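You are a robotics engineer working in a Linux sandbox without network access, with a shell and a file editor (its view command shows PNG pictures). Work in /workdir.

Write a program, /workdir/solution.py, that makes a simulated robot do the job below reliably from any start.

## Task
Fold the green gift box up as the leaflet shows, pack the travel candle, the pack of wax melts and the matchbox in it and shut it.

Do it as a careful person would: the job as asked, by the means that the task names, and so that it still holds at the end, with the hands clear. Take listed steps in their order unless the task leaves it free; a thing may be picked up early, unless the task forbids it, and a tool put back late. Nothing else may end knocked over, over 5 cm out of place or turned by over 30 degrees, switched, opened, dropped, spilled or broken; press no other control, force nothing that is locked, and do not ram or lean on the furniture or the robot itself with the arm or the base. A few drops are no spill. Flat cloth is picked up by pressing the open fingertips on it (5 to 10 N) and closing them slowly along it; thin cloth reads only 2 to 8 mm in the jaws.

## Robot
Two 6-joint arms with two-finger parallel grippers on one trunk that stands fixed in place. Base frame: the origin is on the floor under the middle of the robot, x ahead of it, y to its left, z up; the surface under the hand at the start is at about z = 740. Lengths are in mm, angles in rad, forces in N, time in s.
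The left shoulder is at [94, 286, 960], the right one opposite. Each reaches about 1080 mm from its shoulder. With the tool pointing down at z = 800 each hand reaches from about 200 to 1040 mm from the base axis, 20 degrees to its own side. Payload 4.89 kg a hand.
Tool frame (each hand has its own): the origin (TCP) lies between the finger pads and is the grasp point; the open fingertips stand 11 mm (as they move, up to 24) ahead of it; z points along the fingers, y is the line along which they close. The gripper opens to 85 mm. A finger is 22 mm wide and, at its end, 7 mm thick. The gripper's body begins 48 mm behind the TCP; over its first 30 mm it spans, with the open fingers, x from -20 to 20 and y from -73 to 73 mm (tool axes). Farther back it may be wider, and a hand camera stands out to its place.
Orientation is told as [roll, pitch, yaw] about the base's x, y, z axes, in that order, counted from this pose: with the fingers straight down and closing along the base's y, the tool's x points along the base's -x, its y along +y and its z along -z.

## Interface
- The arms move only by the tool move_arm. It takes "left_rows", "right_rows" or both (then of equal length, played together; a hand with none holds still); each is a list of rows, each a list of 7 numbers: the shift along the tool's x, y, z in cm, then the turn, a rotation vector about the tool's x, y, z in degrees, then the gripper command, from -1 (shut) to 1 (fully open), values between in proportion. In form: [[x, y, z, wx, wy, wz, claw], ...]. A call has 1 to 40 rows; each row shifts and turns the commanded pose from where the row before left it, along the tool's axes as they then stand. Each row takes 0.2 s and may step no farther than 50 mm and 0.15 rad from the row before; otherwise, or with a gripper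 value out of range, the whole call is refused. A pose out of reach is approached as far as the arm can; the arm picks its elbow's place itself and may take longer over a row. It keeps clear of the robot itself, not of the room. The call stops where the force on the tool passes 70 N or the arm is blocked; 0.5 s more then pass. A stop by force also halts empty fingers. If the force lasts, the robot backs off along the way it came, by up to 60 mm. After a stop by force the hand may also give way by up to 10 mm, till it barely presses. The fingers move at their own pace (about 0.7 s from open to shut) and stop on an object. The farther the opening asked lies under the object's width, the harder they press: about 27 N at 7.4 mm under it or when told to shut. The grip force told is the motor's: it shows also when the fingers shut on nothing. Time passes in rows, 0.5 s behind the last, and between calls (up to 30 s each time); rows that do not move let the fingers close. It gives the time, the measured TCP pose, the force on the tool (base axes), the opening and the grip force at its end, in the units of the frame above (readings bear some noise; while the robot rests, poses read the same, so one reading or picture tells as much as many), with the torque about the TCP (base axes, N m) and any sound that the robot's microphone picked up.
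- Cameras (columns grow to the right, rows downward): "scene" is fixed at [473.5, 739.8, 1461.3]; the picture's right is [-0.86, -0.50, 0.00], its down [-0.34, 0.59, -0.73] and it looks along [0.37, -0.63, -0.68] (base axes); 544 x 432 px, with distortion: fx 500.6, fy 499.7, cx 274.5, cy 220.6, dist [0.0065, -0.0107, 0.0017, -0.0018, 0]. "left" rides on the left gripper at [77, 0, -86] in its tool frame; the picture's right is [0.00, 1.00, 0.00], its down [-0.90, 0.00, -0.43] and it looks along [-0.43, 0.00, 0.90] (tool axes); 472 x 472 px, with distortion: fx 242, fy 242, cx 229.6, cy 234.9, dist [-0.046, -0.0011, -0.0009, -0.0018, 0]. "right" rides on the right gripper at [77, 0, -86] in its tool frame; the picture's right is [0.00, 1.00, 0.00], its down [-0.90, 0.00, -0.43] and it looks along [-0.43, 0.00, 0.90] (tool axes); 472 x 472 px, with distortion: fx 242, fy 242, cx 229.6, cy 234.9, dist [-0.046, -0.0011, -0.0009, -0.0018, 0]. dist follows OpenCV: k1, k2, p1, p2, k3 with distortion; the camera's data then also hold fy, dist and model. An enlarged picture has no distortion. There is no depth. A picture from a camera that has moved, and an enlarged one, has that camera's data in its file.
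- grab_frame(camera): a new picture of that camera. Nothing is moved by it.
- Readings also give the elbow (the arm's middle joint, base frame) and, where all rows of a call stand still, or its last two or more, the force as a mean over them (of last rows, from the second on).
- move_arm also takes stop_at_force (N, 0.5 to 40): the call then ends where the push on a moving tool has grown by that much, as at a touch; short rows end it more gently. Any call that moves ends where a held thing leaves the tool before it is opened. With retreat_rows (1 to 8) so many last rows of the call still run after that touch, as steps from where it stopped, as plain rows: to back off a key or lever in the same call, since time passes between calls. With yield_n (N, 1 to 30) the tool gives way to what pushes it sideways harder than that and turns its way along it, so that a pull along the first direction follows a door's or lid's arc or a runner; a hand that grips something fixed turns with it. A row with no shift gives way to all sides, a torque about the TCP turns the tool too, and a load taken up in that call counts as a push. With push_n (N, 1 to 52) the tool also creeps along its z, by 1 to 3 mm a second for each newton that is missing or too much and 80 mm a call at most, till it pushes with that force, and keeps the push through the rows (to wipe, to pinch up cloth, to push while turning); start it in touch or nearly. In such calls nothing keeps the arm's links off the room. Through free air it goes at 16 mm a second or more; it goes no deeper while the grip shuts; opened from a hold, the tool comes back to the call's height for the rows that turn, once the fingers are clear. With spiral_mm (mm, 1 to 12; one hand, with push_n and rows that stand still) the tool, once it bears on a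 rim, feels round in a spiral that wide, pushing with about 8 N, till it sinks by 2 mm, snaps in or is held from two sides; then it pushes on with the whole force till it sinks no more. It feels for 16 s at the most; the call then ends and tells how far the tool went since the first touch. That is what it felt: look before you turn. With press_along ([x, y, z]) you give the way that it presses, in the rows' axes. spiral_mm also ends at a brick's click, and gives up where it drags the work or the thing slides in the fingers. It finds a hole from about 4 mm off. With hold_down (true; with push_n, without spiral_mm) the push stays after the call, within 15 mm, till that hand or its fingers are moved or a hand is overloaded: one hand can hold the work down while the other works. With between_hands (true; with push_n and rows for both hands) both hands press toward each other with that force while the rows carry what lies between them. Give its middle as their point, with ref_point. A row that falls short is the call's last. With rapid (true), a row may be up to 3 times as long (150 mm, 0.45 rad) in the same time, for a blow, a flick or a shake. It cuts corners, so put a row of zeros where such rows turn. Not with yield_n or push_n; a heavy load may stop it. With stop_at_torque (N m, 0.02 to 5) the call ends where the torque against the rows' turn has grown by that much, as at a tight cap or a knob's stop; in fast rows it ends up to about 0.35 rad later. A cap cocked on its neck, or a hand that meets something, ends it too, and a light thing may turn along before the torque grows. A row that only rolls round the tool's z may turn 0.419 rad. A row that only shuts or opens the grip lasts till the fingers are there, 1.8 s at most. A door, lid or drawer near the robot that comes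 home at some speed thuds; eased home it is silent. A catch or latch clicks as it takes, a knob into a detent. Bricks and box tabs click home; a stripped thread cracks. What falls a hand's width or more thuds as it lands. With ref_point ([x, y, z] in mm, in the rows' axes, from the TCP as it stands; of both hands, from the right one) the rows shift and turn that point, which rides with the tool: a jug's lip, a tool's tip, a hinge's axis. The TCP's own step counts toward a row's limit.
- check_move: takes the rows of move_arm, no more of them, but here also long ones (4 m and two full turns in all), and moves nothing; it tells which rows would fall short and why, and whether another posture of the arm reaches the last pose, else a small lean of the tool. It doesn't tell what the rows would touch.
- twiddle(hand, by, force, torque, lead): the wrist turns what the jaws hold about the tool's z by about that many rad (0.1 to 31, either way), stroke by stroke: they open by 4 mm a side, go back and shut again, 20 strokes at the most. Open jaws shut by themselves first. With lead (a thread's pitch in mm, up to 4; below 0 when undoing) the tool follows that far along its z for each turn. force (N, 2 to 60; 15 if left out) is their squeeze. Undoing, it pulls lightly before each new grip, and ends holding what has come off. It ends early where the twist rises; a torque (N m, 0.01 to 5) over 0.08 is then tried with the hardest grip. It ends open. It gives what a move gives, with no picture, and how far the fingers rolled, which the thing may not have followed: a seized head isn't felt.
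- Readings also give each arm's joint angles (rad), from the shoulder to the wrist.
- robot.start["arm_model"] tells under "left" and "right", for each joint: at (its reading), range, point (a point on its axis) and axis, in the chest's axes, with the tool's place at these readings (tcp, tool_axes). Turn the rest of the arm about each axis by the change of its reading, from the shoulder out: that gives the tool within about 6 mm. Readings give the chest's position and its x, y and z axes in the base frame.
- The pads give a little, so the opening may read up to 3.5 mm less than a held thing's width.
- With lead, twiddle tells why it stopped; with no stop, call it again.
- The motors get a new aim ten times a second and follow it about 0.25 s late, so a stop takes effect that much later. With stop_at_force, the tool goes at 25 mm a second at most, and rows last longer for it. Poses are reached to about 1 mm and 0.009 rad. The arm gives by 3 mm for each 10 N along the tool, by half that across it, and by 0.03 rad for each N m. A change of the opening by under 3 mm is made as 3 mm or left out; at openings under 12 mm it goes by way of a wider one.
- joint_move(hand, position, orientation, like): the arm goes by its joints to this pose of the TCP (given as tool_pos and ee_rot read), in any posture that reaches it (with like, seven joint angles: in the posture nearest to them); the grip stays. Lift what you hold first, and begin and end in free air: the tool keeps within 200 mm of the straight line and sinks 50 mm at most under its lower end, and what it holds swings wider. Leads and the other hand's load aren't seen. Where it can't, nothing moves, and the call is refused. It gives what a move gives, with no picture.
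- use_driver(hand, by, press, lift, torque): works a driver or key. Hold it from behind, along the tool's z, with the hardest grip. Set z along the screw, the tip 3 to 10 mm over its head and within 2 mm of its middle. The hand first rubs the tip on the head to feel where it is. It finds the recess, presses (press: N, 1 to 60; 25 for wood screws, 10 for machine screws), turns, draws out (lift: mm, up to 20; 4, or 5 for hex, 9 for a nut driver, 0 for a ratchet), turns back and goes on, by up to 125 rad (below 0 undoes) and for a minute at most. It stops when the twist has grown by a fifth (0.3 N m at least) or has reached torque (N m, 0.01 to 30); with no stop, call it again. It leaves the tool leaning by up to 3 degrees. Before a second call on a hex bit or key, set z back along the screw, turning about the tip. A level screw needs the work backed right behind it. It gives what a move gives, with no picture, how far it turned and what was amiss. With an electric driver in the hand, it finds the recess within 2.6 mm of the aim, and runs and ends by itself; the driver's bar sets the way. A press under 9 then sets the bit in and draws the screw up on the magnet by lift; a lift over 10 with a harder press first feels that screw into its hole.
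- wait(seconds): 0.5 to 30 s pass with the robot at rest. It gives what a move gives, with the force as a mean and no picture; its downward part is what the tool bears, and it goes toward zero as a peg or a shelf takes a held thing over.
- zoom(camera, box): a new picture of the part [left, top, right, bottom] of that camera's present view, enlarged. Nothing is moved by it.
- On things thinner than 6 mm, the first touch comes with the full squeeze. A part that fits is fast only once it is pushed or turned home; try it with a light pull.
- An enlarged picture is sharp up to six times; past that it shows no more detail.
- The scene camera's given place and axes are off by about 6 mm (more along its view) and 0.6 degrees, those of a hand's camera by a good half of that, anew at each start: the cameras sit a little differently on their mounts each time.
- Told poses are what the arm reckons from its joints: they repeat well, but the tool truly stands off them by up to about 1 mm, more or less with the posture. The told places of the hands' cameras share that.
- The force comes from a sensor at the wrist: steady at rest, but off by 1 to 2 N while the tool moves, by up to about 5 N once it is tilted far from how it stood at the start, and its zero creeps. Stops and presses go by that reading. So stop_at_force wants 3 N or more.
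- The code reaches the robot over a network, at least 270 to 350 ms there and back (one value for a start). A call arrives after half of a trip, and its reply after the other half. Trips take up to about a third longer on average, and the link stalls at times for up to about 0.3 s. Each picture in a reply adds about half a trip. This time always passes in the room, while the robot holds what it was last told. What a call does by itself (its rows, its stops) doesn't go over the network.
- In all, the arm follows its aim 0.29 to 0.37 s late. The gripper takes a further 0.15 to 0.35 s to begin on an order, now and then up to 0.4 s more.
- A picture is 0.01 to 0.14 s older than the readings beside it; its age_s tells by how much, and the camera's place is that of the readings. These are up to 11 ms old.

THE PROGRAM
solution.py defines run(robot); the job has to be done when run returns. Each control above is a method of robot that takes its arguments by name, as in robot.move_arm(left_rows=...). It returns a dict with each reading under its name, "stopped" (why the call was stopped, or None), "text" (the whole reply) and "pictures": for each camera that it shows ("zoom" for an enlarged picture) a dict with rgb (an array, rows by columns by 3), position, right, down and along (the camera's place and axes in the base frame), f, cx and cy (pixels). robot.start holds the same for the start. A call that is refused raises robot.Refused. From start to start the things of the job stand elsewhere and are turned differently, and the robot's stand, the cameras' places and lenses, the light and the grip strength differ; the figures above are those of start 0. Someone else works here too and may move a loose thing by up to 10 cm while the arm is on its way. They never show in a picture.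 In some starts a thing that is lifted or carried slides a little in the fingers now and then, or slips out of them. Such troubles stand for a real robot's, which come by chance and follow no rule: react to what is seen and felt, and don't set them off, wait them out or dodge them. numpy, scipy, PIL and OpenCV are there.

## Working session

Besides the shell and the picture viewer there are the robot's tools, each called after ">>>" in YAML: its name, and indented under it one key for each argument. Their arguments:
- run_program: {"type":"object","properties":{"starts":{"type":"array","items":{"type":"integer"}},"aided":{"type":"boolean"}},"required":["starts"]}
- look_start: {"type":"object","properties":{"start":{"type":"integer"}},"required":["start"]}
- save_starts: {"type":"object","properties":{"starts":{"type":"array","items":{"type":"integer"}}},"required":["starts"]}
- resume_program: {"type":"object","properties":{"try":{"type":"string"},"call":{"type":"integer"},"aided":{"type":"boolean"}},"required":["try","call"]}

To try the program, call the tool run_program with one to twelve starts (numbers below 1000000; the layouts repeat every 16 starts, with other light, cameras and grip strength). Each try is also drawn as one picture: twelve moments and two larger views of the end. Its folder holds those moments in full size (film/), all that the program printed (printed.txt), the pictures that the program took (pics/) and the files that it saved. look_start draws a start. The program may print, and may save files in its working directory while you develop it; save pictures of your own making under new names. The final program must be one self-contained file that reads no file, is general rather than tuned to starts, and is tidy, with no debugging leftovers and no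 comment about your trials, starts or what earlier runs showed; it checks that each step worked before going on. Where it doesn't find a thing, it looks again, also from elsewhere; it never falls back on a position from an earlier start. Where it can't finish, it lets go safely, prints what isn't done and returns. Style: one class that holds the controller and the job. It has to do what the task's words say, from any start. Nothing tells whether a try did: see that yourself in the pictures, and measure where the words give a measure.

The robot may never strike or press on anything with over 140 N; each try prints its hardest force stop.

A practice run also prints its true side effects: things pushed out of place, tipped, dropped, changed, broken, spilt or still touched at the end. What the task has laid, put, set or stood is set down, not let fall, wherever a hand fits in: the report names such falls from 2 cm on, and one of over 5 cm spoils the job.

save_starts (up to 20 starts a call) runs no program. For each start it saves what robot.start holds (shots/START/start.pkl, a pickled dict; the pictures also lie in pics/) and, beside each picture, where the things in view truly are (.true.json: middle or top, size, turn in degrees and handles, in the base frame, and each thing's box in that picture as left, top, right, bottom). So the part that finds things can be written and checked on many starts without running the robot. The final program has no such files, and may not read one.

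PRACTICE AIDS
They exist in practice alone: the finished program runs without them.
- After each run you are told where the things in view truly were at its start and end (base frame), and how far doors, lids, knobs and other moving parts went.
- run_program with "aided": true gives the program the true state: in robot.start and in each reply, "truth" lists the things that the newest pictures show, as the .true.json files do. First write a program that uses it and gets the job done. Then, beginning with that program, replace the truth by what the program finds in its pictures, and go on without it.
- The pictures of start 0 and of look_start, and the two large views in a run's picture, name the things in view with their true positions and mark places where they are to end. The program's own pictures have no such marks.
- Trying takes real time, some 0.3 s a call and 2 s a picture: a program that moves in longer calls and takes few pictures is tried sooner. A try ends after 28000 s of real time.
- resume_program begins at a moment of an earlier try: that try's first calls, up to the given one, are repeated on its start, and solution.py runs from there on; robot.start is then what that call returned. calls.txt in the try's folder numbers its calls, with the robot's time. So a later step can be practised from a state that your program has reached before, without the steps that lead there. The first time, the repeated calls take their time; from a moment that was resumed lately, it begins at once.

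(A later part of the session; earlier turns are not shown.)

```bash
cd /workdir && cat job.py
```

```text
"""Folds a roll-end gift box from its flat blank, packs three things in it and shuts it."""
import re

import cv2
import numpy as np
from scipy.spatial.transform import Rotation

HANDS = ("left", "right")
SIDE = {"left": -1, "right": 1}
OTHER = {"left": "right", "right": "left"}
TOOL_DOWN = np.diag([-1.0, 1.0, -1.0])
UP = np.array([0.0, 0.0, 1.0])

# The box, in its own frame: origin under the middle of its floor, x to the right, y towards the lid.
CARD = 1.5
HALF_X, HALF_Y, WALL = 90.7, 53.6, 60.0
EAR_X, WING_X, LID, TUCK, RIM = 88.4, 82.5, 104.5, 55.0, 4.7
LID_Y = HALF_Y + WALL
TUCK_Y = LID_Y + LID


def both_halves(half):
    return half + [(-x, y) for x, y in reversed(half)]


def strip(x0, y0, x1, y1):
    return [(x0, -y0), (x1, -y1), (x1, y1), (x0, y0)]


# The panels of the flat blank: the panel each hangs on, a point on its crease, the way it points, its outline.
EAR = [(EAR_X, 56.5), (133, 56.5), (137, 60), (137, 97.5), (113.5, 111.5), (EAR_X, 112.5)]
PANELS = {
    "floor": (None, (0, 0), (0, 1), both_halves([(HALF_X, -HALF_Y), (HALF_X, HALF_Y)])),
    "front": ("floor", (0, -HALF_Y), (0, -1), both_halves([(EAR_X, -HALF_Y), (EAR_X, -113), (10, -113), (7, -105)])),
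    "back": ("floor", (0, HALF_Y), (0, 1), both_halves([(EAR_X, HALF_Y), (EAR_X, LID_Y)])),
    "lid": ("back", (0, LID_Y), (0, 1), both_halves([(83.5, LID_Y), (83.5, TUCK_Y)])),
    "tuck": ("lid", (0, TUCK_Y), (0, 1), both_halves([(78.5, TUCK_Y), (78.5, 252), (76, 262), (68, 270.5), (57, 273.5)])),
}
for _hand, _side in SIDE.items():
    for _name, _parent, _crease, _outline in [
            ("front ear", "front", EAR_X, [(x, -y) for x, y in EAR]), ("back ear", "back", EAR_X, EAR),
            ("outer", "floor", HALF_X, strip(HALF_X, 54.5, 150.8, 54.5)),
            ("rim", _hand + " outer", 150.8, strip(150.8, 54.5, 155.5, 52)),
            ("inner", _hand + " rim", 155.5, strip(155.5, 51.5, 215, 48.5)),
            ("wing", "lid", WING_X, [(WING_X, 114.5), (95, 118), (105, 123.5), (122, 141), (135.5, 159), (135.5, 195),
                                     (WING_X, 214)])]:
        PANELS[f"{_hand} {_name}"] = _parent, (_side * _crease, 0), (_side, 0), [(_side * x, y) for x, y in _outline]


def vec(*values):
    return np.array(values, float)


def unit(v):
    return np.asarray(v, float) / np.linalg.norm(v)


def sin(degrees):
    return np.sin(np.radians(degrees))


def cos(degrees):
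    return np.cos(np.radians(degrees))


def turn(axis, degrees):
    return Rotation.from_rotvec(unit(axis) * np.radians(degrees)).as_matrix()


def rigid(position=(0, 0, 0), axes=np.eye(3)):
    pose = np.eye(4)
    pose[:3, :3], pose[:3, 3] = axes, position
    return pose


def flat(x, y, z, heading):
    return rigid((x, y, z), turn(UP, heading))


def hinge(point, axis, degrees):
    """The motion that turns space about a line."""
    axes = turn(axis, degrees)
    return rigid(np.asarray(point, float) - axes @ point, axes)


def carry(pose, points):
    return np.asarray(points, float) @ pose[:3, :3].T + pose[:3, 3]


def shifted(pose, by):
    return rigid(by) @ pose


def heading_of(pose):
    return np.degrees(np.arctan2(pose[1, 0], pose[0, 0]))


def wrap(degrees):
    return (degrees + 180) % 360 - 180


def turn_between(a, b):
    return Rotation.from_matrix(a[:3, :3].T @ b[:3, :3]).as_rotvec()


def blend(a, b, share):
    return rigid(a[:3, 3] + share * (b[:3, 3] - a[:3, 3]),
                 a[:3, :3] @ Rotation.from_rotvec(share * turn_between(a, b)).as_matrix())


def tip_ahead(opening):
    """How far the fingertips stand ahead of the tool's origin."""
    return np.interp(opening, [0, 20, 40, 60, 85], [24, 24, 22.2, 18.6, 11])


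def tool(tip, along, camera, opening=0.0, finger=None):
    """The tool pose that points along `along`, camera to the side of `camera`, with `tip` between the
    fingertips or, given `finger`, at the inner edge of the fingertip that lies on that side."""
    z = unit(along)
    x = unit(np.asarray(camera, float) - z * (z @ camera))
    y = np.cross(z, x)
    origin = np.asarray(tip, float) - tip_ahead(opening) * z
    if finger is not None:
        origin = origin - np.sign(y @ finger) * y * opening / 2
    return rigid(origin, np.column_stack([x, y, z]))


def touching(panel, spot, along, camera, opening=0.0, finger=None):
    """The tool pose whose fingertip touches the outer face of a panel at `spot` (as on the flat blank)."""
    pose = tool((0, 0, 0), along, camera, opening)
    ways = (-1, 1) if finger is None else (np.sign(pose[:3, 1] @ finger),)
    corners = carry(pose, [(x * sx, way * (opening / 2 + y), tip_ahead(opening) - z) for way in ways for sx in (-1, 1)
                           for x, y, z in ((11, 0, 0), (11, 5.8, 0), (7, 13, 6.5))])
    inward = panel[:3, 2]
    depth = corners @ inward
    weights = np.exp((depth - depth.max()) / 2.5)
    contact = weights @ corners / weights.sum()
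    contact += inward * (depth.max() - contact @ inward)
    return shifted(pose, carry(panel, (*spot, 0)) - contact)


def folded(name, angles):
    """Where a panel of the flat blank goes when the creases stand at `angles`."""
    parent, crease, (dx, dy), _ = PANELS[name]
    if parent is None:
        return np.eye(4)
    return folded(parent, angles) @ hinge((*crease, CARD / 2), (dy, -dx, 0), angles.get(name, 0.0))


class Trouble(Exception):
    """A step did not work."""


class GiftBoxJob:
    def __init__(self, robot):
        self.robot = robot
        self.now = robot.start
        self.model = robot.start["arm_model"]
        self.chest = rigid(robot.start["chest position"], np.array(robot.start["chest axes"]).T)
        self.aim = {hand: self.pose(hand) for hand in HANDS}
        self.jaw = {hand: min(85.0, self.now[hand + "_opening"]) for hand in HANDS}
        self.table_z = 740.0
        self.box = None
        self.depth = 24.0

    # ------------------------------------------------------------------ arms

    def pose(self, hand):
        axes = Rotation.from_euler("xyz", self.now[hand + "_ee_rot"]).as_matrix() @ TOOL_DOWN
        return rigid(self.now[hand + "_tool_pos"], axes)

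    def joints(self, hand):
        return np.array(self.now[hand + "_joint angles"], float)

    def force(self, hand):
        return np.array(self.now[hand + "_ft_force"], float)

    def forward(self, hand, joints):
        """The tool pose, and a point and the direction of each joint's axis."""
        model = self.model[hand]
        motion, points, axes = self.chest, [], []
        for point, axis, change in zip(model["point"], model["axis"], joints - model["at"]):
            points.append(carry(motion, point))
            axes.append(motion[:3, :3] @ axis)
            if any(axis):
                spin = cv2.Rodrigues(unit(axis) * change)[0]
                motion = motion @ rigid(point - spin @ point, spin)
        return motion @ rigid(model["tcp"], np.array(model["tool_axes"]).T), np.array(points), np.array(axes)

    def inverse(self, hand, pose, seed=None):
        """Joint angles for a pose, in the arm's usual posture or next to `seed`; None if it is out of reach."""
        model = self.model[hand]
        low, high = np.array(model["range"]).T
        joints = np.array(model["at"] if seed is None else seed, float)
        if seed is None:
            away = pose[:3, 3] - 200 * pose[:3, 2] - carry(self.chest, model["point"][0])
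            joints[:6] = SIDE[hand] * np.arctan2(away[1], away[0]) - 0.2, 0.5, 0, 1.6, 2.1, 1.57
            at, _, axes = self.forward(hand, joints)
            roll = np.arctan2(np.cross(at[:3, 0], pose[:3, 0]) @ axes[6],
                              at[:3, 0] @ pose[:3, 0] - (pose[:3, 0] @ axes[6]) * (at[:3, 0] @ axes[6]))
            joints[6] += roll
        for _ in range(40):
            at, points, axes = self.forward(hand, joints)
            miss = np.r_[pose[:3, 3] - at[:3, 3], 300 * cv2.Rodrigues(pose[:3, :3] @ at[:3, :3].T)[0].ravel()]
            if np.linalg.norm(miss) < 0.5:
                if seed is None:
                    joints[6] = np.radians(wrap(np.degrees(joints[6])))
                inside = (joints >= low - 1e-3) & (joints <= high + 1e-3)
                return joints if inside.all() and joints[3] > 0.2 else None
            rates = np.vstack([np.cross(axes, at[:3, 3] - points).T, 300 * axes.T])
            step = rates.T @ np.linalg.solve(rates @ rates.T + 25 * np.eye(6), miss)
            joints = joints + step * min(1.0, 0.4 / np.abs(step).max())
            joints[3] = max(joints[3], 0.05)
        return None

    def bulk(self, hand, joints):
        """Balls that enclose the arm and the hand's body: rows of x, y, z and radius."""
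        pose, points, axes = self.forward(hand, joints)
        across = unit(points[4] - points[5])
        wrist, inner_elbow = carry(pose, (0, 0, -242)), points[3] + 131 * across
        links = [(points[1], points[3], 60, 6), (points[3], inner_elbow, 62, 3), (inner_elbow, points[4], 46, 9),
                 (points[4] + 15 * across, points[5], 44, 4), (points[5], wrist, 44, 3),
                 (carry(pose, (0, 0, -275)), carry(pose, (0, 0, -95)), 42, 6),
                 (carry(pose, (0, -50, -60)), carry(pose, (0, 50, -60)), 22, 4),
                 (carry(pose, (-38, 0, -102)), carry(pose, (78, 0, -100)), 24, 3)]
        return np.vstack([np.linspace([*a, radius], [*b, radius], count) for a, b, radius, count in links])

    # ------------------------------------------------------------------ moving

    def move(self, paths, step=30.0, twist=0.12, free=False, **options):
        """Plays paths, {hand: [pose or (pose, opening), ...]}, together. A pose of None stands still for a row.
        Returns why the robot stopped early, or None."""
        paths = {hand: [p if isinstance(p, tuple) else (p, None) for p in path] for hand, path in paths.items()}
        rows = {hand: [(self.aim[hand], self.jaw[hand])] for hand in paths}
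        for index in range(max(map(len, paths.values()))):
            legs, count = {}, 1
            for hand, path in paths.items():
                start, jaw = rows[hand][-1]
                goal, opening = path[index] if index < len(path) else (None, None)
                goal = start if goal is None else goal
                legs[hand] = start, goal, jaw, jaw if opening is None else opening
                need = max(np.linalg.norm(goal[:3, 3] - start[:3, 3]) / step,
                           np.linalg.norm(turn_between(start, goal)) / twist)
                count = max(count, int(np.ceil(need - 1e-6)))
            for hand, (start, goal, jaw, opening) in legs.items():
                rows[hand] += [(blend(start, goal, k / count), jaw + (opening - jaw) * k / count)
                               for k in range(1, count + 1)]
        for first in range(0, len(next(iter(rows.values()))) - 1, 40):
            stopped = self.send({hand: part[first:first + 41] for hand, part in rows.items()}, options)
            if stopped:
                return stopped
        if free:
            for hand in paths:
                at = self.pose(hand)
                far = np.linalg.norm(at[:3, 3] - self.aim[hand][:3, 3]) > 1.6
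                self.aim[hand] = blend(self.aim[hand], at, 1.0 if far else 0.3)
        return None

    def send(self, rows, options):
        arguments = {}
        for hand, part in rows.items():
            arguments[hand + "_rows"] = [
                [*map(float, a[:3, :3].T @ (b[:3, 3] - a[:3, 3]) / 10), *map(float, np.degrees(turn_between(a, b))),
                 float(np.clip(opening / 42.5 - 1, -1, 1))] for (a, _), (b, opening) in zip(part, part[1:])]
        self.now = self.robot.move_arm(**arguments, **options)
        stopped = self.now["stopped"]
        for hand, part in rows.items():
            self.aim[hand], self.jaw[hand] = part[-1]
            if stopped:
                row = re.search(r"row (\d+)", stopped)
                row = min(int(row.group(1)), len(part) - 1) if row else 1
                a, b = part[row - 1][0], part[row][0]
                line, at = b[:3, 3] - a[:3, 3], self.pose(hand)
                share = (at[:3, 3] - a[:3, 3]) @ line / max(line @ line, 1e-9)
                on_line = "row's line" in stopped and line @ line > 0.01
                self.aim[hand] = rigid(a[:3, 3] + share * line, a[:3, :3]) if on_line else at
                self.jaw[hand] = part[row][1]
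            elif hand + " hand out of reach" in self.now["text"]:
                self.aim[hand] = self.pose(hand)
            elif "push_n" in options:
                self.aim[hand] = rigid(self.pose(hand)[:3, 3] - 5 * UP, self.aim[hand][:3, :3])
        return stopped

    def go(self, hand, *path, **options):
        return self.move({hand: list(path)}, **options)

    def set_jaw(self, hand, opening):
        self.go(hand, (None, opening), None, None)

    def lift(self, hand, by, **options):
        return self.go(hand, shifted(self.aim[hand], by * UP if np.isscalar(by) else by), **options)

    def travel(self, hand, goal, opening=None, height=190.0):
        """Goes up to `height` over the table, across by the joints, and down to the goal."""
        def raised(pose):
            return shifted(pose, UP * max(0.0, self.table_z + height - pose[2, 3]))
        path = [raised(self.aim[hand])]
        start, end = self.inverse(hand, path[0], self.joints(hand)), self.inverse(hand, raised(goal))
        if end is None:
            raise Trouble("a place is out of reach")
        start = self.joints(hand) if start is None else start
        count = int(np.abs(end - start).max() / 0.3) + 1
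        for k in range(1, count):
            path.append((raised(self.forward(hand, start + (end - start) * k / count)[0]), opening))
        self.go(hand, *path, (raised(goal), opening), goal, step=48, twist=0.14, free=True)

    def press(self, hand, newtons, *path, **options):
        """Presses down on what lies under the fingertips, along a path if one is given."""
        down = self.aim[hand][:3, :3].T @ -UP
        return self.go(hand, *(path or [None] * 3), push_n=newtons, press_along=down.tolist(), **options)

    def let_go(self, hand, by=30.0):
        self.lift(hand, by, free=True)

    def wait(self, seconds):
        self.now = self.robot.wait(seconds=seconds)

    def hold(self, hand, spot, lean, newtons=22.0, opening=0.0, camera=(0, -1, 0)):
        """Pins the card to the table at `spot` of the box, the hand leaning towards `lean`."""
        pose = self.box @ tool((*spot, 7), -UP - vec(*lean, 0), camera, opening)
        self.travel(hand, shifted(pose, 40 * UP), opening)
        self.go(hand, pose)
        self.press(hand, newtons, hold_down=True)

    # ------------------------------------------------------------------ folding

    def drag(self, hand, goal):
        """Slides the flat blank to `goal` under two open fingertips."""
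        spot = tool((0, 50, 6), -UP, (0, 1, 0), 85)
        self.travel(hand, self.box @ spot, 85)
        self.press(hand, 8)
        start = self.aim[hand]
        self.press(hand, 8, goal @ np.linalg.inv(self.box) @ start, step=8, twist=0.04)
        self.box = goal

    def front_grip(self, hand, angle=90.0, tipped=0.0):
        """The pose of a hand that holds the front wall at `angle`, with the floor `tipped` about its back crease."""
        side = SIDE[hand]
        grip = tool((35 * side, -HALF_Y - self.depth, CARD / 2), (-side * sin(25), cos(25), 0), (side, 0, 0))
        return hinge((0, HALF_Y, CARD / 2), (-1, 0, 0), tipped) @ folded("front", {"front": angle}) @ grip

    @staticmethod
    def ear_grip(hand, angle):
        """The pose of a hand that holds the back wall at `angle` by its ear."""
        side, name = SIDE[hand], hand + " back ear"
        grip = tool((side * (EAR_X + 22), HALF_Y + 26, CARD / 2), (-side * sin(24), -cos(24), 0), (side, 0, 0))
        return folded(name, {"back": angle, name: 90}) @ grip

    @staticmethod
    def ear_path(hand, wall):
        """Fingertip poses that sweep an ear round, by the ear's angle."""
        side, way = SIDE[hand], {"front": -1, "back": 1}[wall]
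        name, path = f"{hand} {wall} ear", {}
        for angle in range(-20, 161, 15):
            if wall == "back":
                stand, lean = np.interp(angle, [90, 160], [65, 59]), np.interp(angle, [0, 70, 160], [0.6, -0.05, -0.3])
                out = np.interp(angle, [60, 160], [1.15, 0.6])
            else:
                stand, lean, out = 90, np.interp(angle, [0, 160], [0.2, -0.1]), 0.45
            panel = folded(name, {wall: stand, name: angle})
            path[angle] = touching(panel, (side * (EAR_X + 35), way * (HALF_Y + 27)),
                                   (-side * out, -way * lean, -1), (side, 0, 0))
        return path

    @staticmethod
    def side_wall_path(hand):
        """Poses that push the outer side wall up from where the tilt has left it."""
        side, path = SIDE[hand], []
        for outer, curl, spot in [(12, 0, 262), (12, 0, 200), (30, 3, 200), (45, 12, 195), (55, 12, 170), (65, 0, 140),
                                  (80, 0, 134), (91, 0, 134)]:
            angles = {hand + " outer": outer, hand + " rim": curl, hand + " inner": curl}
            panel = folded(hand + (" inner" if spot > 155 else " outer"), angles)
            path.append(touching(panel, (side * spot, 0), (-side * sin(48), 0, -cos(48)), (0, -1, 0)))
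        path[0][2, 3] = path[1][2, 3]
        return path

    @staticmethod
    def roll_path(hand):
        """Poses and openings: one finger rolls the inner wall over while the other backs the outer wall."""
        side, path = SIDE[hand], []
        for outer, curl in [(42, 0), (56, 2), (70, 12), (82, 22), (88, 30)] + [(90, c) for c in (38, 45, 52, 60, 67, 74, 80, 85, 90)]:
            angles = {hand + " outer": outer, hand + " rim": curl, hand + " inner": curl}
            tip = carry(folded(hand + " inner", angles), (side * 199, -4, 0))
            tilt = min(48, 90 - curl)
            opening = (HALF_X + CARD / 2 - side * tip[0]) / cos(tilt)
            opening = max(opening, 58) if curl < 45 else opening
            path.append((tool(tip, (-side * sin(tilt), 0, -cos(tilt)), (0, -1, 0), opening, (-side, 0, 1)), opening))
        return path
```

```bash
cd /workdir && cat dev.py stages.py solution.py fake.py geo.py lg sheet; ls; ls runs 2>/dev/null
```

```text
import builtins, pickle, sys, os
from job import *
np.set_printoptions(precision=1, suppress=True, linewidth=200)
def log(*a):
    with open('log.txt', 'a') as f: builtins.print(*a, file=f)
SHORT={'front wall':'F','back wall':'B','lid':'LID','tuck flap':'TUCK'}
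for s in ('left','right'):
    for n,k in (('front ear','fe'),('back ear','be'),('outer wall','o'),('wall top','t'),('inner wall','i'),('lid wing','w')): SHORT[f'{s} {n}']=s[0].upper()+k
class Spy:
    """wraps the robot: logs calls, keeps the truth"""
    def __init__(s, robot):
        s._r = robot; s.Refused = robot.Refused; s.start = dict(robot.start); s.truth = {}; s.n = 0; s.shown = {}; s.job = None
        base = pickle.load(open('/workdir/shots/%d/start.pkl' % int(os.environ.get('START', 0)), 'rb')) if 'arm_model' not in s.start or 'left_tool_pos' not in s.start else {}
        for k, v in base.items(): s.start.setdefault(k, v)
        s.take(robot.start)
    def take(s, r):
        s.fresh = set()
        for t in r.get('truth') or []:
            n = t['name'].replace('green gift box ', ''); n = SHORT.get(n, n); s.truth[n] = t; s.fresh.add(n)
    def state(s, everything=False):
        out = []
        for n in sorted(s.fresh):
            t = s.truth[n]
            if 'now' in t:
                if abs(t['now']-s.shown.get(n, 0)) > 1.5 or (everything and abs(t['now']) > 1): out.append(f"{n}={t['now']:.0f}"); s.shown[n] = t['now']
            elif 'centre' in t:
                v = np.array([*t['centre'], t['yaw'], t.get('tilt', 0)])
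                if np.abs(v-s.shown.get(n, 1e9)).max() > 1.5: out.append(f"{n.split()[-1]}@"+','.join(f'{x:.0f}' for x in v)); s.shown[n] = v
        return ' '.join(out)
    def __getattr__(s, name):
        f = getattr(s._r, name)
        def call(**kw):
            r = f(**kw); s.n += 1; s.take(r)
            fr = sys._getframe(1); names = []
            while fr and len(names) < 12: names.append(fr.f_code.co_name); fr = fr.f_back
            who = [n for n in names if n not in ('send', 'move', 'go', 'call', '<lambda>', '<dictcomp>', '<listcomp>', '<module>')][:2]
            msg = f"[{s.n}] {'<'.join(who)}"
            for h in HANDS:
                if h+'_rows' in kw:
                    F = np.array(r[h+'_ft_force']); msg += f' {h[0].upper()}'
                    if np.linalg.norm(F) > 4: msg += f' F={F}'
                    if r[h+'_grasp_force'] > 3 and r[h+'_opening'] > .2: msg += f" o={r[h+'_opening']}"
            if r.get('stopped'): msg += ' STOP '+r['stopped'][8:70]
            extra = [l for l in r['text'].split('\n') if not l.startswith(('left_', 'right_', 'clock', 'chest', 'left joints', 'right joints', 'stopped', 'stops so'))]
            if extra and name in ('move_arm', 'wait'): msg += ' !'+' / '.join(extra)[:160]
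            st = s.state()
            if st or len(msg.split()) > 4 or getattr(s, 'loud', False): log(msg, st)
            return r
        return call
class Dev(GiftBoxJob):
    def mark(s, name):
        d = {k: v for k, v in s.__dict__.items() if k not in ('robot', 'spy', 'cam')}
        d['now'] = {k: v for k, v in s.now.items() if k != 'pictures'}
        pickle.dump((d, s.spy.n, s.spy.truth), open(f'mark_{name}.pkl', 'wb')); log('MARK', name, 'call', s.spy.n)
    def __init__(s, robot, resume=None):
        super().__init__(Spy(robot)); s.spy = s.robot; s.cam = None
        if resume:
            import glob
            t, name = resume.split(':')
            d, n, T = pickle.load(open(glob.glob(f'/workdir/runs/{t}_*/mark_{name}.pkl')[0], 'rb')); s.__dict__.update(d); s.spy.n = n; s.spy.truth = T
            if type(robot).__name__ == 'Fake':
                robot.cmd = dict(s.aim); robot.q = {h: s.joints(h) for h in HANDS}; robot.op = dict(s.jaw); robot.n = n
            return
        for h in HANDS:
            if s.now[h+'_grasp_force'] > 5: s.jaw[h] = 0.
    def true_box(s):
        if getattr(s.spy._r, '__class__').__name__ == 'Fake' and s.box is not None: return s.box
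        T = s.spy.truth; b = T['green gift box']; c = np.array(b['centre']); yaw = b['yaw']
        return flat(c[0], c[1], s.table_z, yaw)
    def peek(s, at=None, half=170, cam='scene'):
        if cam == 'scene':
            if s.cam is None: s.cam = s.robot.grab_frame(camera='scene')['pictures']['scene']
            c = s.cam
        else: c = s.robot.grab_frame(camera=cam)['pictures'][cam]
        at = carry(s.box, vec(0, 20, 50) if at is None else at)
        d = at-c['position']; z = d@c['along']
        u = c['cx']+c['f']*(d@c['right'])/z; v = c['cy']+c['f']*(d@c['down'])/z; w = half*c['f']/z
        H, W = c['rgb'].shape[:2]
        s.robot.zoom(camera=cam, box=[int(max(0, u-w)), int(max(0, v-w*H/W)), int(min(W, u+w)), int(min(H, v+w*H/W))])
        if s.spy.state(True): log('   state', s.spy.state(True))
    def send(s, rows, options):
        r = super().send(rows, options)
        for h, part in rows.items():
            e = s.pose(h)[:3, 3]-s.aim[h][:3, 3]; a = np.degrees(np.linalg.norm(turn_between(s.pose(h), s.aim[h])))
            if np.linalg.norm(e) > 3 or a > 1.5: log(f'    {h} off by {e} {a:.1f}deg')
        return r
from dev import *
def back(pose,d): return pose@rigid((0,0,-d))
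def st_walls(j):
    j.box=j.true_box(); j.peek()
    edge=589
    goal=flat(edge-12+HALF_Y,100,740,-95)
    j.drag('left',goal); j.let_go('left',60); j.travel('left',j.box@tool((-30,-200,120),(0,.5,-1),(-1,0,0))); j.peek(); j.box=j.true_box()
    g='left'; h='right'
    G=lambda a,b=0,up=0:shifted(j.box@j.front_grip(g,a,b),UP*up)
    j.hold(h,(50,165),(.8,0),12)
    j.travel(g,back(G(30),70),70); j.go(g,G(30)); j.set_jaw(g,0); j.peek()
    j.let_go(h,20)
    j.go(g,G(40),G(50,0,1))
    j.box=flat(550,125,740,-90); j.go(g,G(50,0,2),step=15)
    j.mark('gripped')
def st_back(j):
    g='left'; h='right'
    G=lambda a,b=0,up=0:shifted(j.box@j.front_grip(g,a,b),UP*up)
    pose=j.box@tool((62,255,7),-UP-vec(.8,.3,0),(0,-1,0))
    j.go(h,shifted(pose,20*UP),pose); j.press(h,20,hold_down=True); j.peek((0,60,0),130)
    j.go(g,*[G(50-55*b/140,b,1+sin(b)) for b in range(10,141,10)],step=15)
    for b in (145,150,155,160,165):
        j.go(g,G(135-b,b,1),None,None,step=5); log(b,j.spy.state(True),j.force(g),j.force(h))
    j.wait(20); log(j.spy.state(True))
    j.go(g,*[G(min(0,135-b),b,3) for b in range(160,79,-10)],step=15)
    j.let_go(h,15); j.lift(h,vec(0,-200,60)); j.peek()
    j.box=flat(670,110,740,-90); j.go(g,G(10,80,4),step=12)
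    j.go(g,*[G(90-b,b,3*sin(b)-2) for b in range(70,-1,-10)],step=15); j.peek(); j.mark('walls')
def st_ears(j,hand):
    for wall in ('back','front'):
        P={a:j.box@p for a,p in j.ear_path(hand,wall).items()}
        if wall=='back': j.travel(hand,shifted(P[-20],j.box[:3,:3]@vec(SIDE[hand]*70,0,40)),0)
        else: j.go(hand,shifted(P[-20],70*UP))
        j.go(hand,*P.values(),step=12); j.wait(12)
        j.go(hand,*[P[a] for a in (145,130,115,100,85,70)],step=15); j.go(hand,shifted(P[70],j.box[:3,:3]@vec(SIDE[hand]*50,0,60)))
        j.peek((SIDE[hand]*70,0,40),110)
def st_swap(j,to):
    fr=OTHER[to]; G=j.box@j.front_grip(to)
    j.travel(to,back(G,70),30,height=150); j.go(to,G,step=20); j.set_jaw(to,0); j.set_jaw(fr,30); j.go(fr,back(j.aim[fr],70))
def st_roll(j,hand):
    g=OTHER[hand]; s=SIDE[hand]; B=j.box[:3,:3]
    j.travel(hand,j.box@tool((s*330,0,170),(-s*.8,0,-1),(0,-1,0)),0)
    T=lambda t:shifted(j.box@hinge((s*HALF_X,0,0),(0,s,0),t)@j.front_grip(g),UP*1.0)
    j.go(g,*[T(t) for t in range(0,56,11)],step=15); j.wait(6); j.go(g,*[T(t) for t in range(44,0,-11)],j.box@j.front_grip(g),step=15)
    j.peek((s*100,0,40),130)
    P=[j.box@p for p in j.side_wall_path(hand)]
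    j.go(hand,shifted(P[0],3*UP)); j.go(hand,shifted(P[1],3*UP),*P[2:],step=12); j.wait(8); j.peek((s*100,0,40),130)
    R=[(j.box@p,o) for p,o in j.roll_path(hand)]
    j.go(hand,P[-2],shifted(P[-3],B@vec(s*15,0,0)),(R[0][0],0),step=15); j.set_jaw(hand,R[0][1])
    for a,b in ((1,5),(5,7),(7,10),(10,12),(12,14)): j.go(hand,*R[a:b],None,None,step=8,twist=.07); log('  ',j.spy.state(True))
    j.peek((s*100,0,40),130)
    j.set_jaw(hand,30); j.peek((s*100,0,40),130); j.lift(hand,80)
import sys; sys.path.insert(0,'/workdir')
from stages import *
def run(robot):
    j=Dev(robot); st_walls(j); st_back(j)
"""kinematic dry run:  python3 fake.py [start] [try call]"""
import sys, os, pickle, json
from job import *
np.set_printoptions(precision=1, suppress=True, linewidth=200)
class Fake:
    class Refused(Exception): pass
    fake = True
    def __init__(s, n, state=None):
        s.start = pickle.load(open(f'/workdir/shots/{n}/start.pkl', 'rb'))
        T = {}
        for c in ('scene', 'left', 'right'):
            for t in json.load(open(f'/workdir/shots/{n}/pics/000_{c}.true.json'))['things']: T[t['name']] = t
        s.start['truth'] = list(T.values())
        if state: s.start.update(state)
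        s.k = GiftBoxJob(s); s.cmd = {h: s.k.pose(h) for h in HANDS}; s.q = {h: s.k.joints(h) for h in HANDS}; s.op = dict(s.k.jaw); s.n = 0; s.t = 0
        s.edge = {8: (unit((1,-1,0)), 283), 13: (unit((1,-1,0)), 594), 14: (unit((1,-1,0)), 566)}.get(n, (vec(1,0,0), 585))
    def reply(s, text=''):
        s.n += 1; s.t += .9
        r = dict(s.start, stopped=None, text=text, truth=[])
        for h in HANDS:
            r[h+'_tool_pos'] = s.cmd[h][:3, 3].tolist(); r[h+'_ee_rot'] = Rotation.from_matrix(s.cmd[h][:3, :3]@TOOL_DOWN).as_euler('xyz').tolist()
            r[h+'_joint angles'] = s.q[h].tolist(); r[h+'_opening'] = s.op[h]
        return r
    def move_arm(s, **kw):
        rows = {h: kw[h+'_rows'] for h in HANDS if h+'_rows' in kw}; bad = {}
        for i in range(len(next(iter(rows.values())))):
            s.t += .2
            for h, R in rows.items():
                r = np.array(R[i]); assert np.linalg.norm(r[:3]) <= 5.0 and np.linalg.norm(r[3:6]) <= 8.59, r
                s.cmd[h] = s.cmd[h]@rigid(r[:3]*10, Rotation.from_rotvec(np.radians(r[3:6])).as_matrix()); s.op[h] = (r[6]+1)*42.5
                q = s.k.inverse(h, s.cmd[h], s.q[h])
                if q is None: bad.setdefault(h+' unreachable', (i, s.cmd[h][:3, 3].round(), s.q[h].round(2))); continue
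                if np.abs(q-s.q[h]).max() > .6: bad.setdefault(h+' jump', (i, s.q[h].round(1), q.round(1)))
                s.q[h] = q
            B = {h: s.k.bulk(h, s.q[h]) for h in HANDS}
            for h in rows:
                b = B[h]; out = np.maximum(0, s.edge[1]-b[:, :3]@s.edge[0]); c = np.hypot(out, np.maximum(0, b[:, 2]-740))-b[:, 3]
                if c.min() < min(8, bad.get(h+' table', (9,))[0]): bad[h+' table'] = (round(c.min()), i, int(c.argmin()))
                b = b[9:]; c = np.hypot(np.maximum(0, b[:, 0]-175), np.maximum(0, b[:, 2]-798))-b[:, 3]
                if c.min() < min(8, bad.get(h+' beam', (9,))[0]): bad[h+' beam'] = (round(c.min()), i, int(c.argmin())+9)
            d = np.linalg.norm(B['left'][:, None, :3]-B['right'][None, :, :3], axis=2)-B['left'][:, None, 3]-B['right'][None, :, 3]
            if d.min() < min(15, bad.get('arms', (99,))[0]): bad['arms'] = (round(d.min()), i, *map(int, np.unravel_index(d.argmin(), d.shape)))
        if 'push_n' in kw:
            for h in rows: s.cmd[h][2, 3] = s.cmd[h][2, 3]
        if bad:
            fr = sys._getframe(1); names = []
            while fr: names.append(f'{fr.f_code.co_name}:{fr.f_lineno}'); fr = fr.f_back
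            print(s.n+1, [n for n in names if n.split(':')[0] not in ('call', 'send', 'move', 'go', '<module>')][:3], bad)
        r = s.reply()
        if 'push_n' in kw:
            for h in rows: s.cmd[h][2, 3] -= 5
        return r
    def wait(s, seconds): return s.reply()
    def grab_frame(s, camera): return dict(s.reply(), pictures=s.start['pictures'])
    def zoom(s, camera, box): return dict(s.reply(), pictures={'zoom': s.start['pictures'][camera]})
if __name__ == '__main__':
    import runpy
    n = int(sys.argv[1]) if len(sys.argv) > 1 else 0
    os.chdir('/tmp'); open('log.txt', 'w')
    f = Fake(n); runpy.run_path('/workdir/solution.py')['run'](f); print('dry run done', f.n, 'calls', round(f.t), 's')
"""dev: clearance of the hand model to the panels"""
from job import *
np.set_printoptions(precision=1, suppress=True, linewidth=200)
def samples(name, step=2.5):
    o = np.array(PANELS[name][3], 'f4'); lo, hi = o.min(0), o.max(0)
    P = [(x, y) for x in np.arange(lo[0], hi[0], step*2) for y in np.arange(lo[1], hi[1], step*2) if cv2.pointPolygonTest(o, (float(x), float(y)), False) >= 0]
    for a, b in zip(o, np.roll(o, -1, 0)): P += list(np.linspace(a, b, int(np.linalg.norm(a-b)/step)+2))
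    P = np.array(P); return np.c_[P, np.full(len(P), CARD/2)]
S = {n: samples(n) for n in PANELS}
def boxd(P, lo, hi):
    d = np.maximum(np.array(lo)-P, P-np.array(hi)); return np.linalg.norm(np.maximum(d, 0), axis=1)+np.minimum(d.max(1), 0)
def hand_dist(pose, op, P):
    Q = carry(np.linalg.inv(pose), P); t = tip_ahead(op); h = op/2; A = Q.copy(); A[:, 1] = np.abs(A[:, 1])
    parts = {'pad': boxd(A, (-11, h, t-37.5), (11, h+5.8, t)), 'backing': boxd(A, (-7, h+5, t-42), (7, h+13, t-6.5))}
    a, b = vec(h+13, t-46), vec(57+op*.14, -66); L = b-a; s = np.clip((A[:, 1:]-a)@L/(L@L), 0, 1)
    dl = np.linalg.norm(A[:, 1:]-a-s[:, None]*L, axis=1)-7; dx = np.abs(A[:, 0])-19
    parts['link'] = np.hypot(np.maximum(dl, 0), np.maximum(dx, 0))+np.minimum(np.maximum(dl, dx), 0)
    parts['palm'] = boxd(A, (-20, -50, -90), (20, 45, -48))
    r = np.hypot(Q[:, 0], Q[:, 1])-40; dz = np.maximum(Q[:, 2]+83, -315-Q[:, 2]); parts['body'] = np.hypot(np.maximum(r, 0), np.maximum(dz, 0))+np.minimum(np.maximum(r, dz), 0)
    parts['cam'] = boxd(Q, (30, -13, -117), (97, 13, -83)); parts['block'] = boxd(Q, (-55, -17, -120), (-30, 17, -83))
    k = min(parts, key=lambda k: parts[k].min()); return parts[k].min(), k
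TABLE = np.array([(x, y, 0) for x in range(-400, 401, 5) for y in range(-400, 401, 5)], float)
def report(tag, pose, op, angles, near=8, skip=(), frame=np.eye(4)):
    out = []
    for n in PANELS:
        if n in skip: continue
        d, k = hand_dist(pose, op, carry(frame@folded(n, angles), S[n]))
        if d < near: out.append(f'{n}:{k} {d:.0f}')
    d, k = hand_dist(pose, op, TABLE)
    if d < near: out.append(f'table:{k} {d:.0f}')
    print(tag, ' | '.join(out))
#!/bin/bash
d=$(ls -d /workdir/runs/* | tail -1); cat $d/log.txt | grep -v "off by \[ *-*0\. *-*0\. *5\.\]" | tail -${1:-200} | cut -c1-${2:-190}
#!/usr/bin/env python3
import sys,glob,cv2,numpy as np
d=sorted(glob.glob('/workdir/runs/*'))[-1]
n=int(sys.argv[1]) if len(sys.argv)>1 else 4; kind=sys.argv[2] if len(sys.argv)>2 else 'zoom'
f=sorted(glob.glob(d+f'/pics/*{kind}.png'))[-n:]
w=2 if n<=4 else 3
S=(500,400) if n<=4 else (400,320)
ims=[cv2.putText(cv2.resize(cv2.imread(x),S),x.split('/')[-1][:3],(4,20),0,.7,(0,255,255),2) for x in f]
while len(ims)%w: ims.append(ims[0]*0)
cv2.imwrite('/tmp/a.png',np.vstack([np.hstack(ims[i:i+w]) for i in range(0,len(ims),w)]))
__pycache__
dev.py
fake.py
geo.py
job.py
lg
lib.py
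pics
runs
sheet
shots
solution.py
stages.py
start0
002_start0
003_start0
004_start0
005_start0
006_start0
007_start0
008_start0
009_start0
010_start0
011_start0
012_start0
013_start0
014_start0
015_start0
016_start0
017_start0
018_start0
019_start0
```

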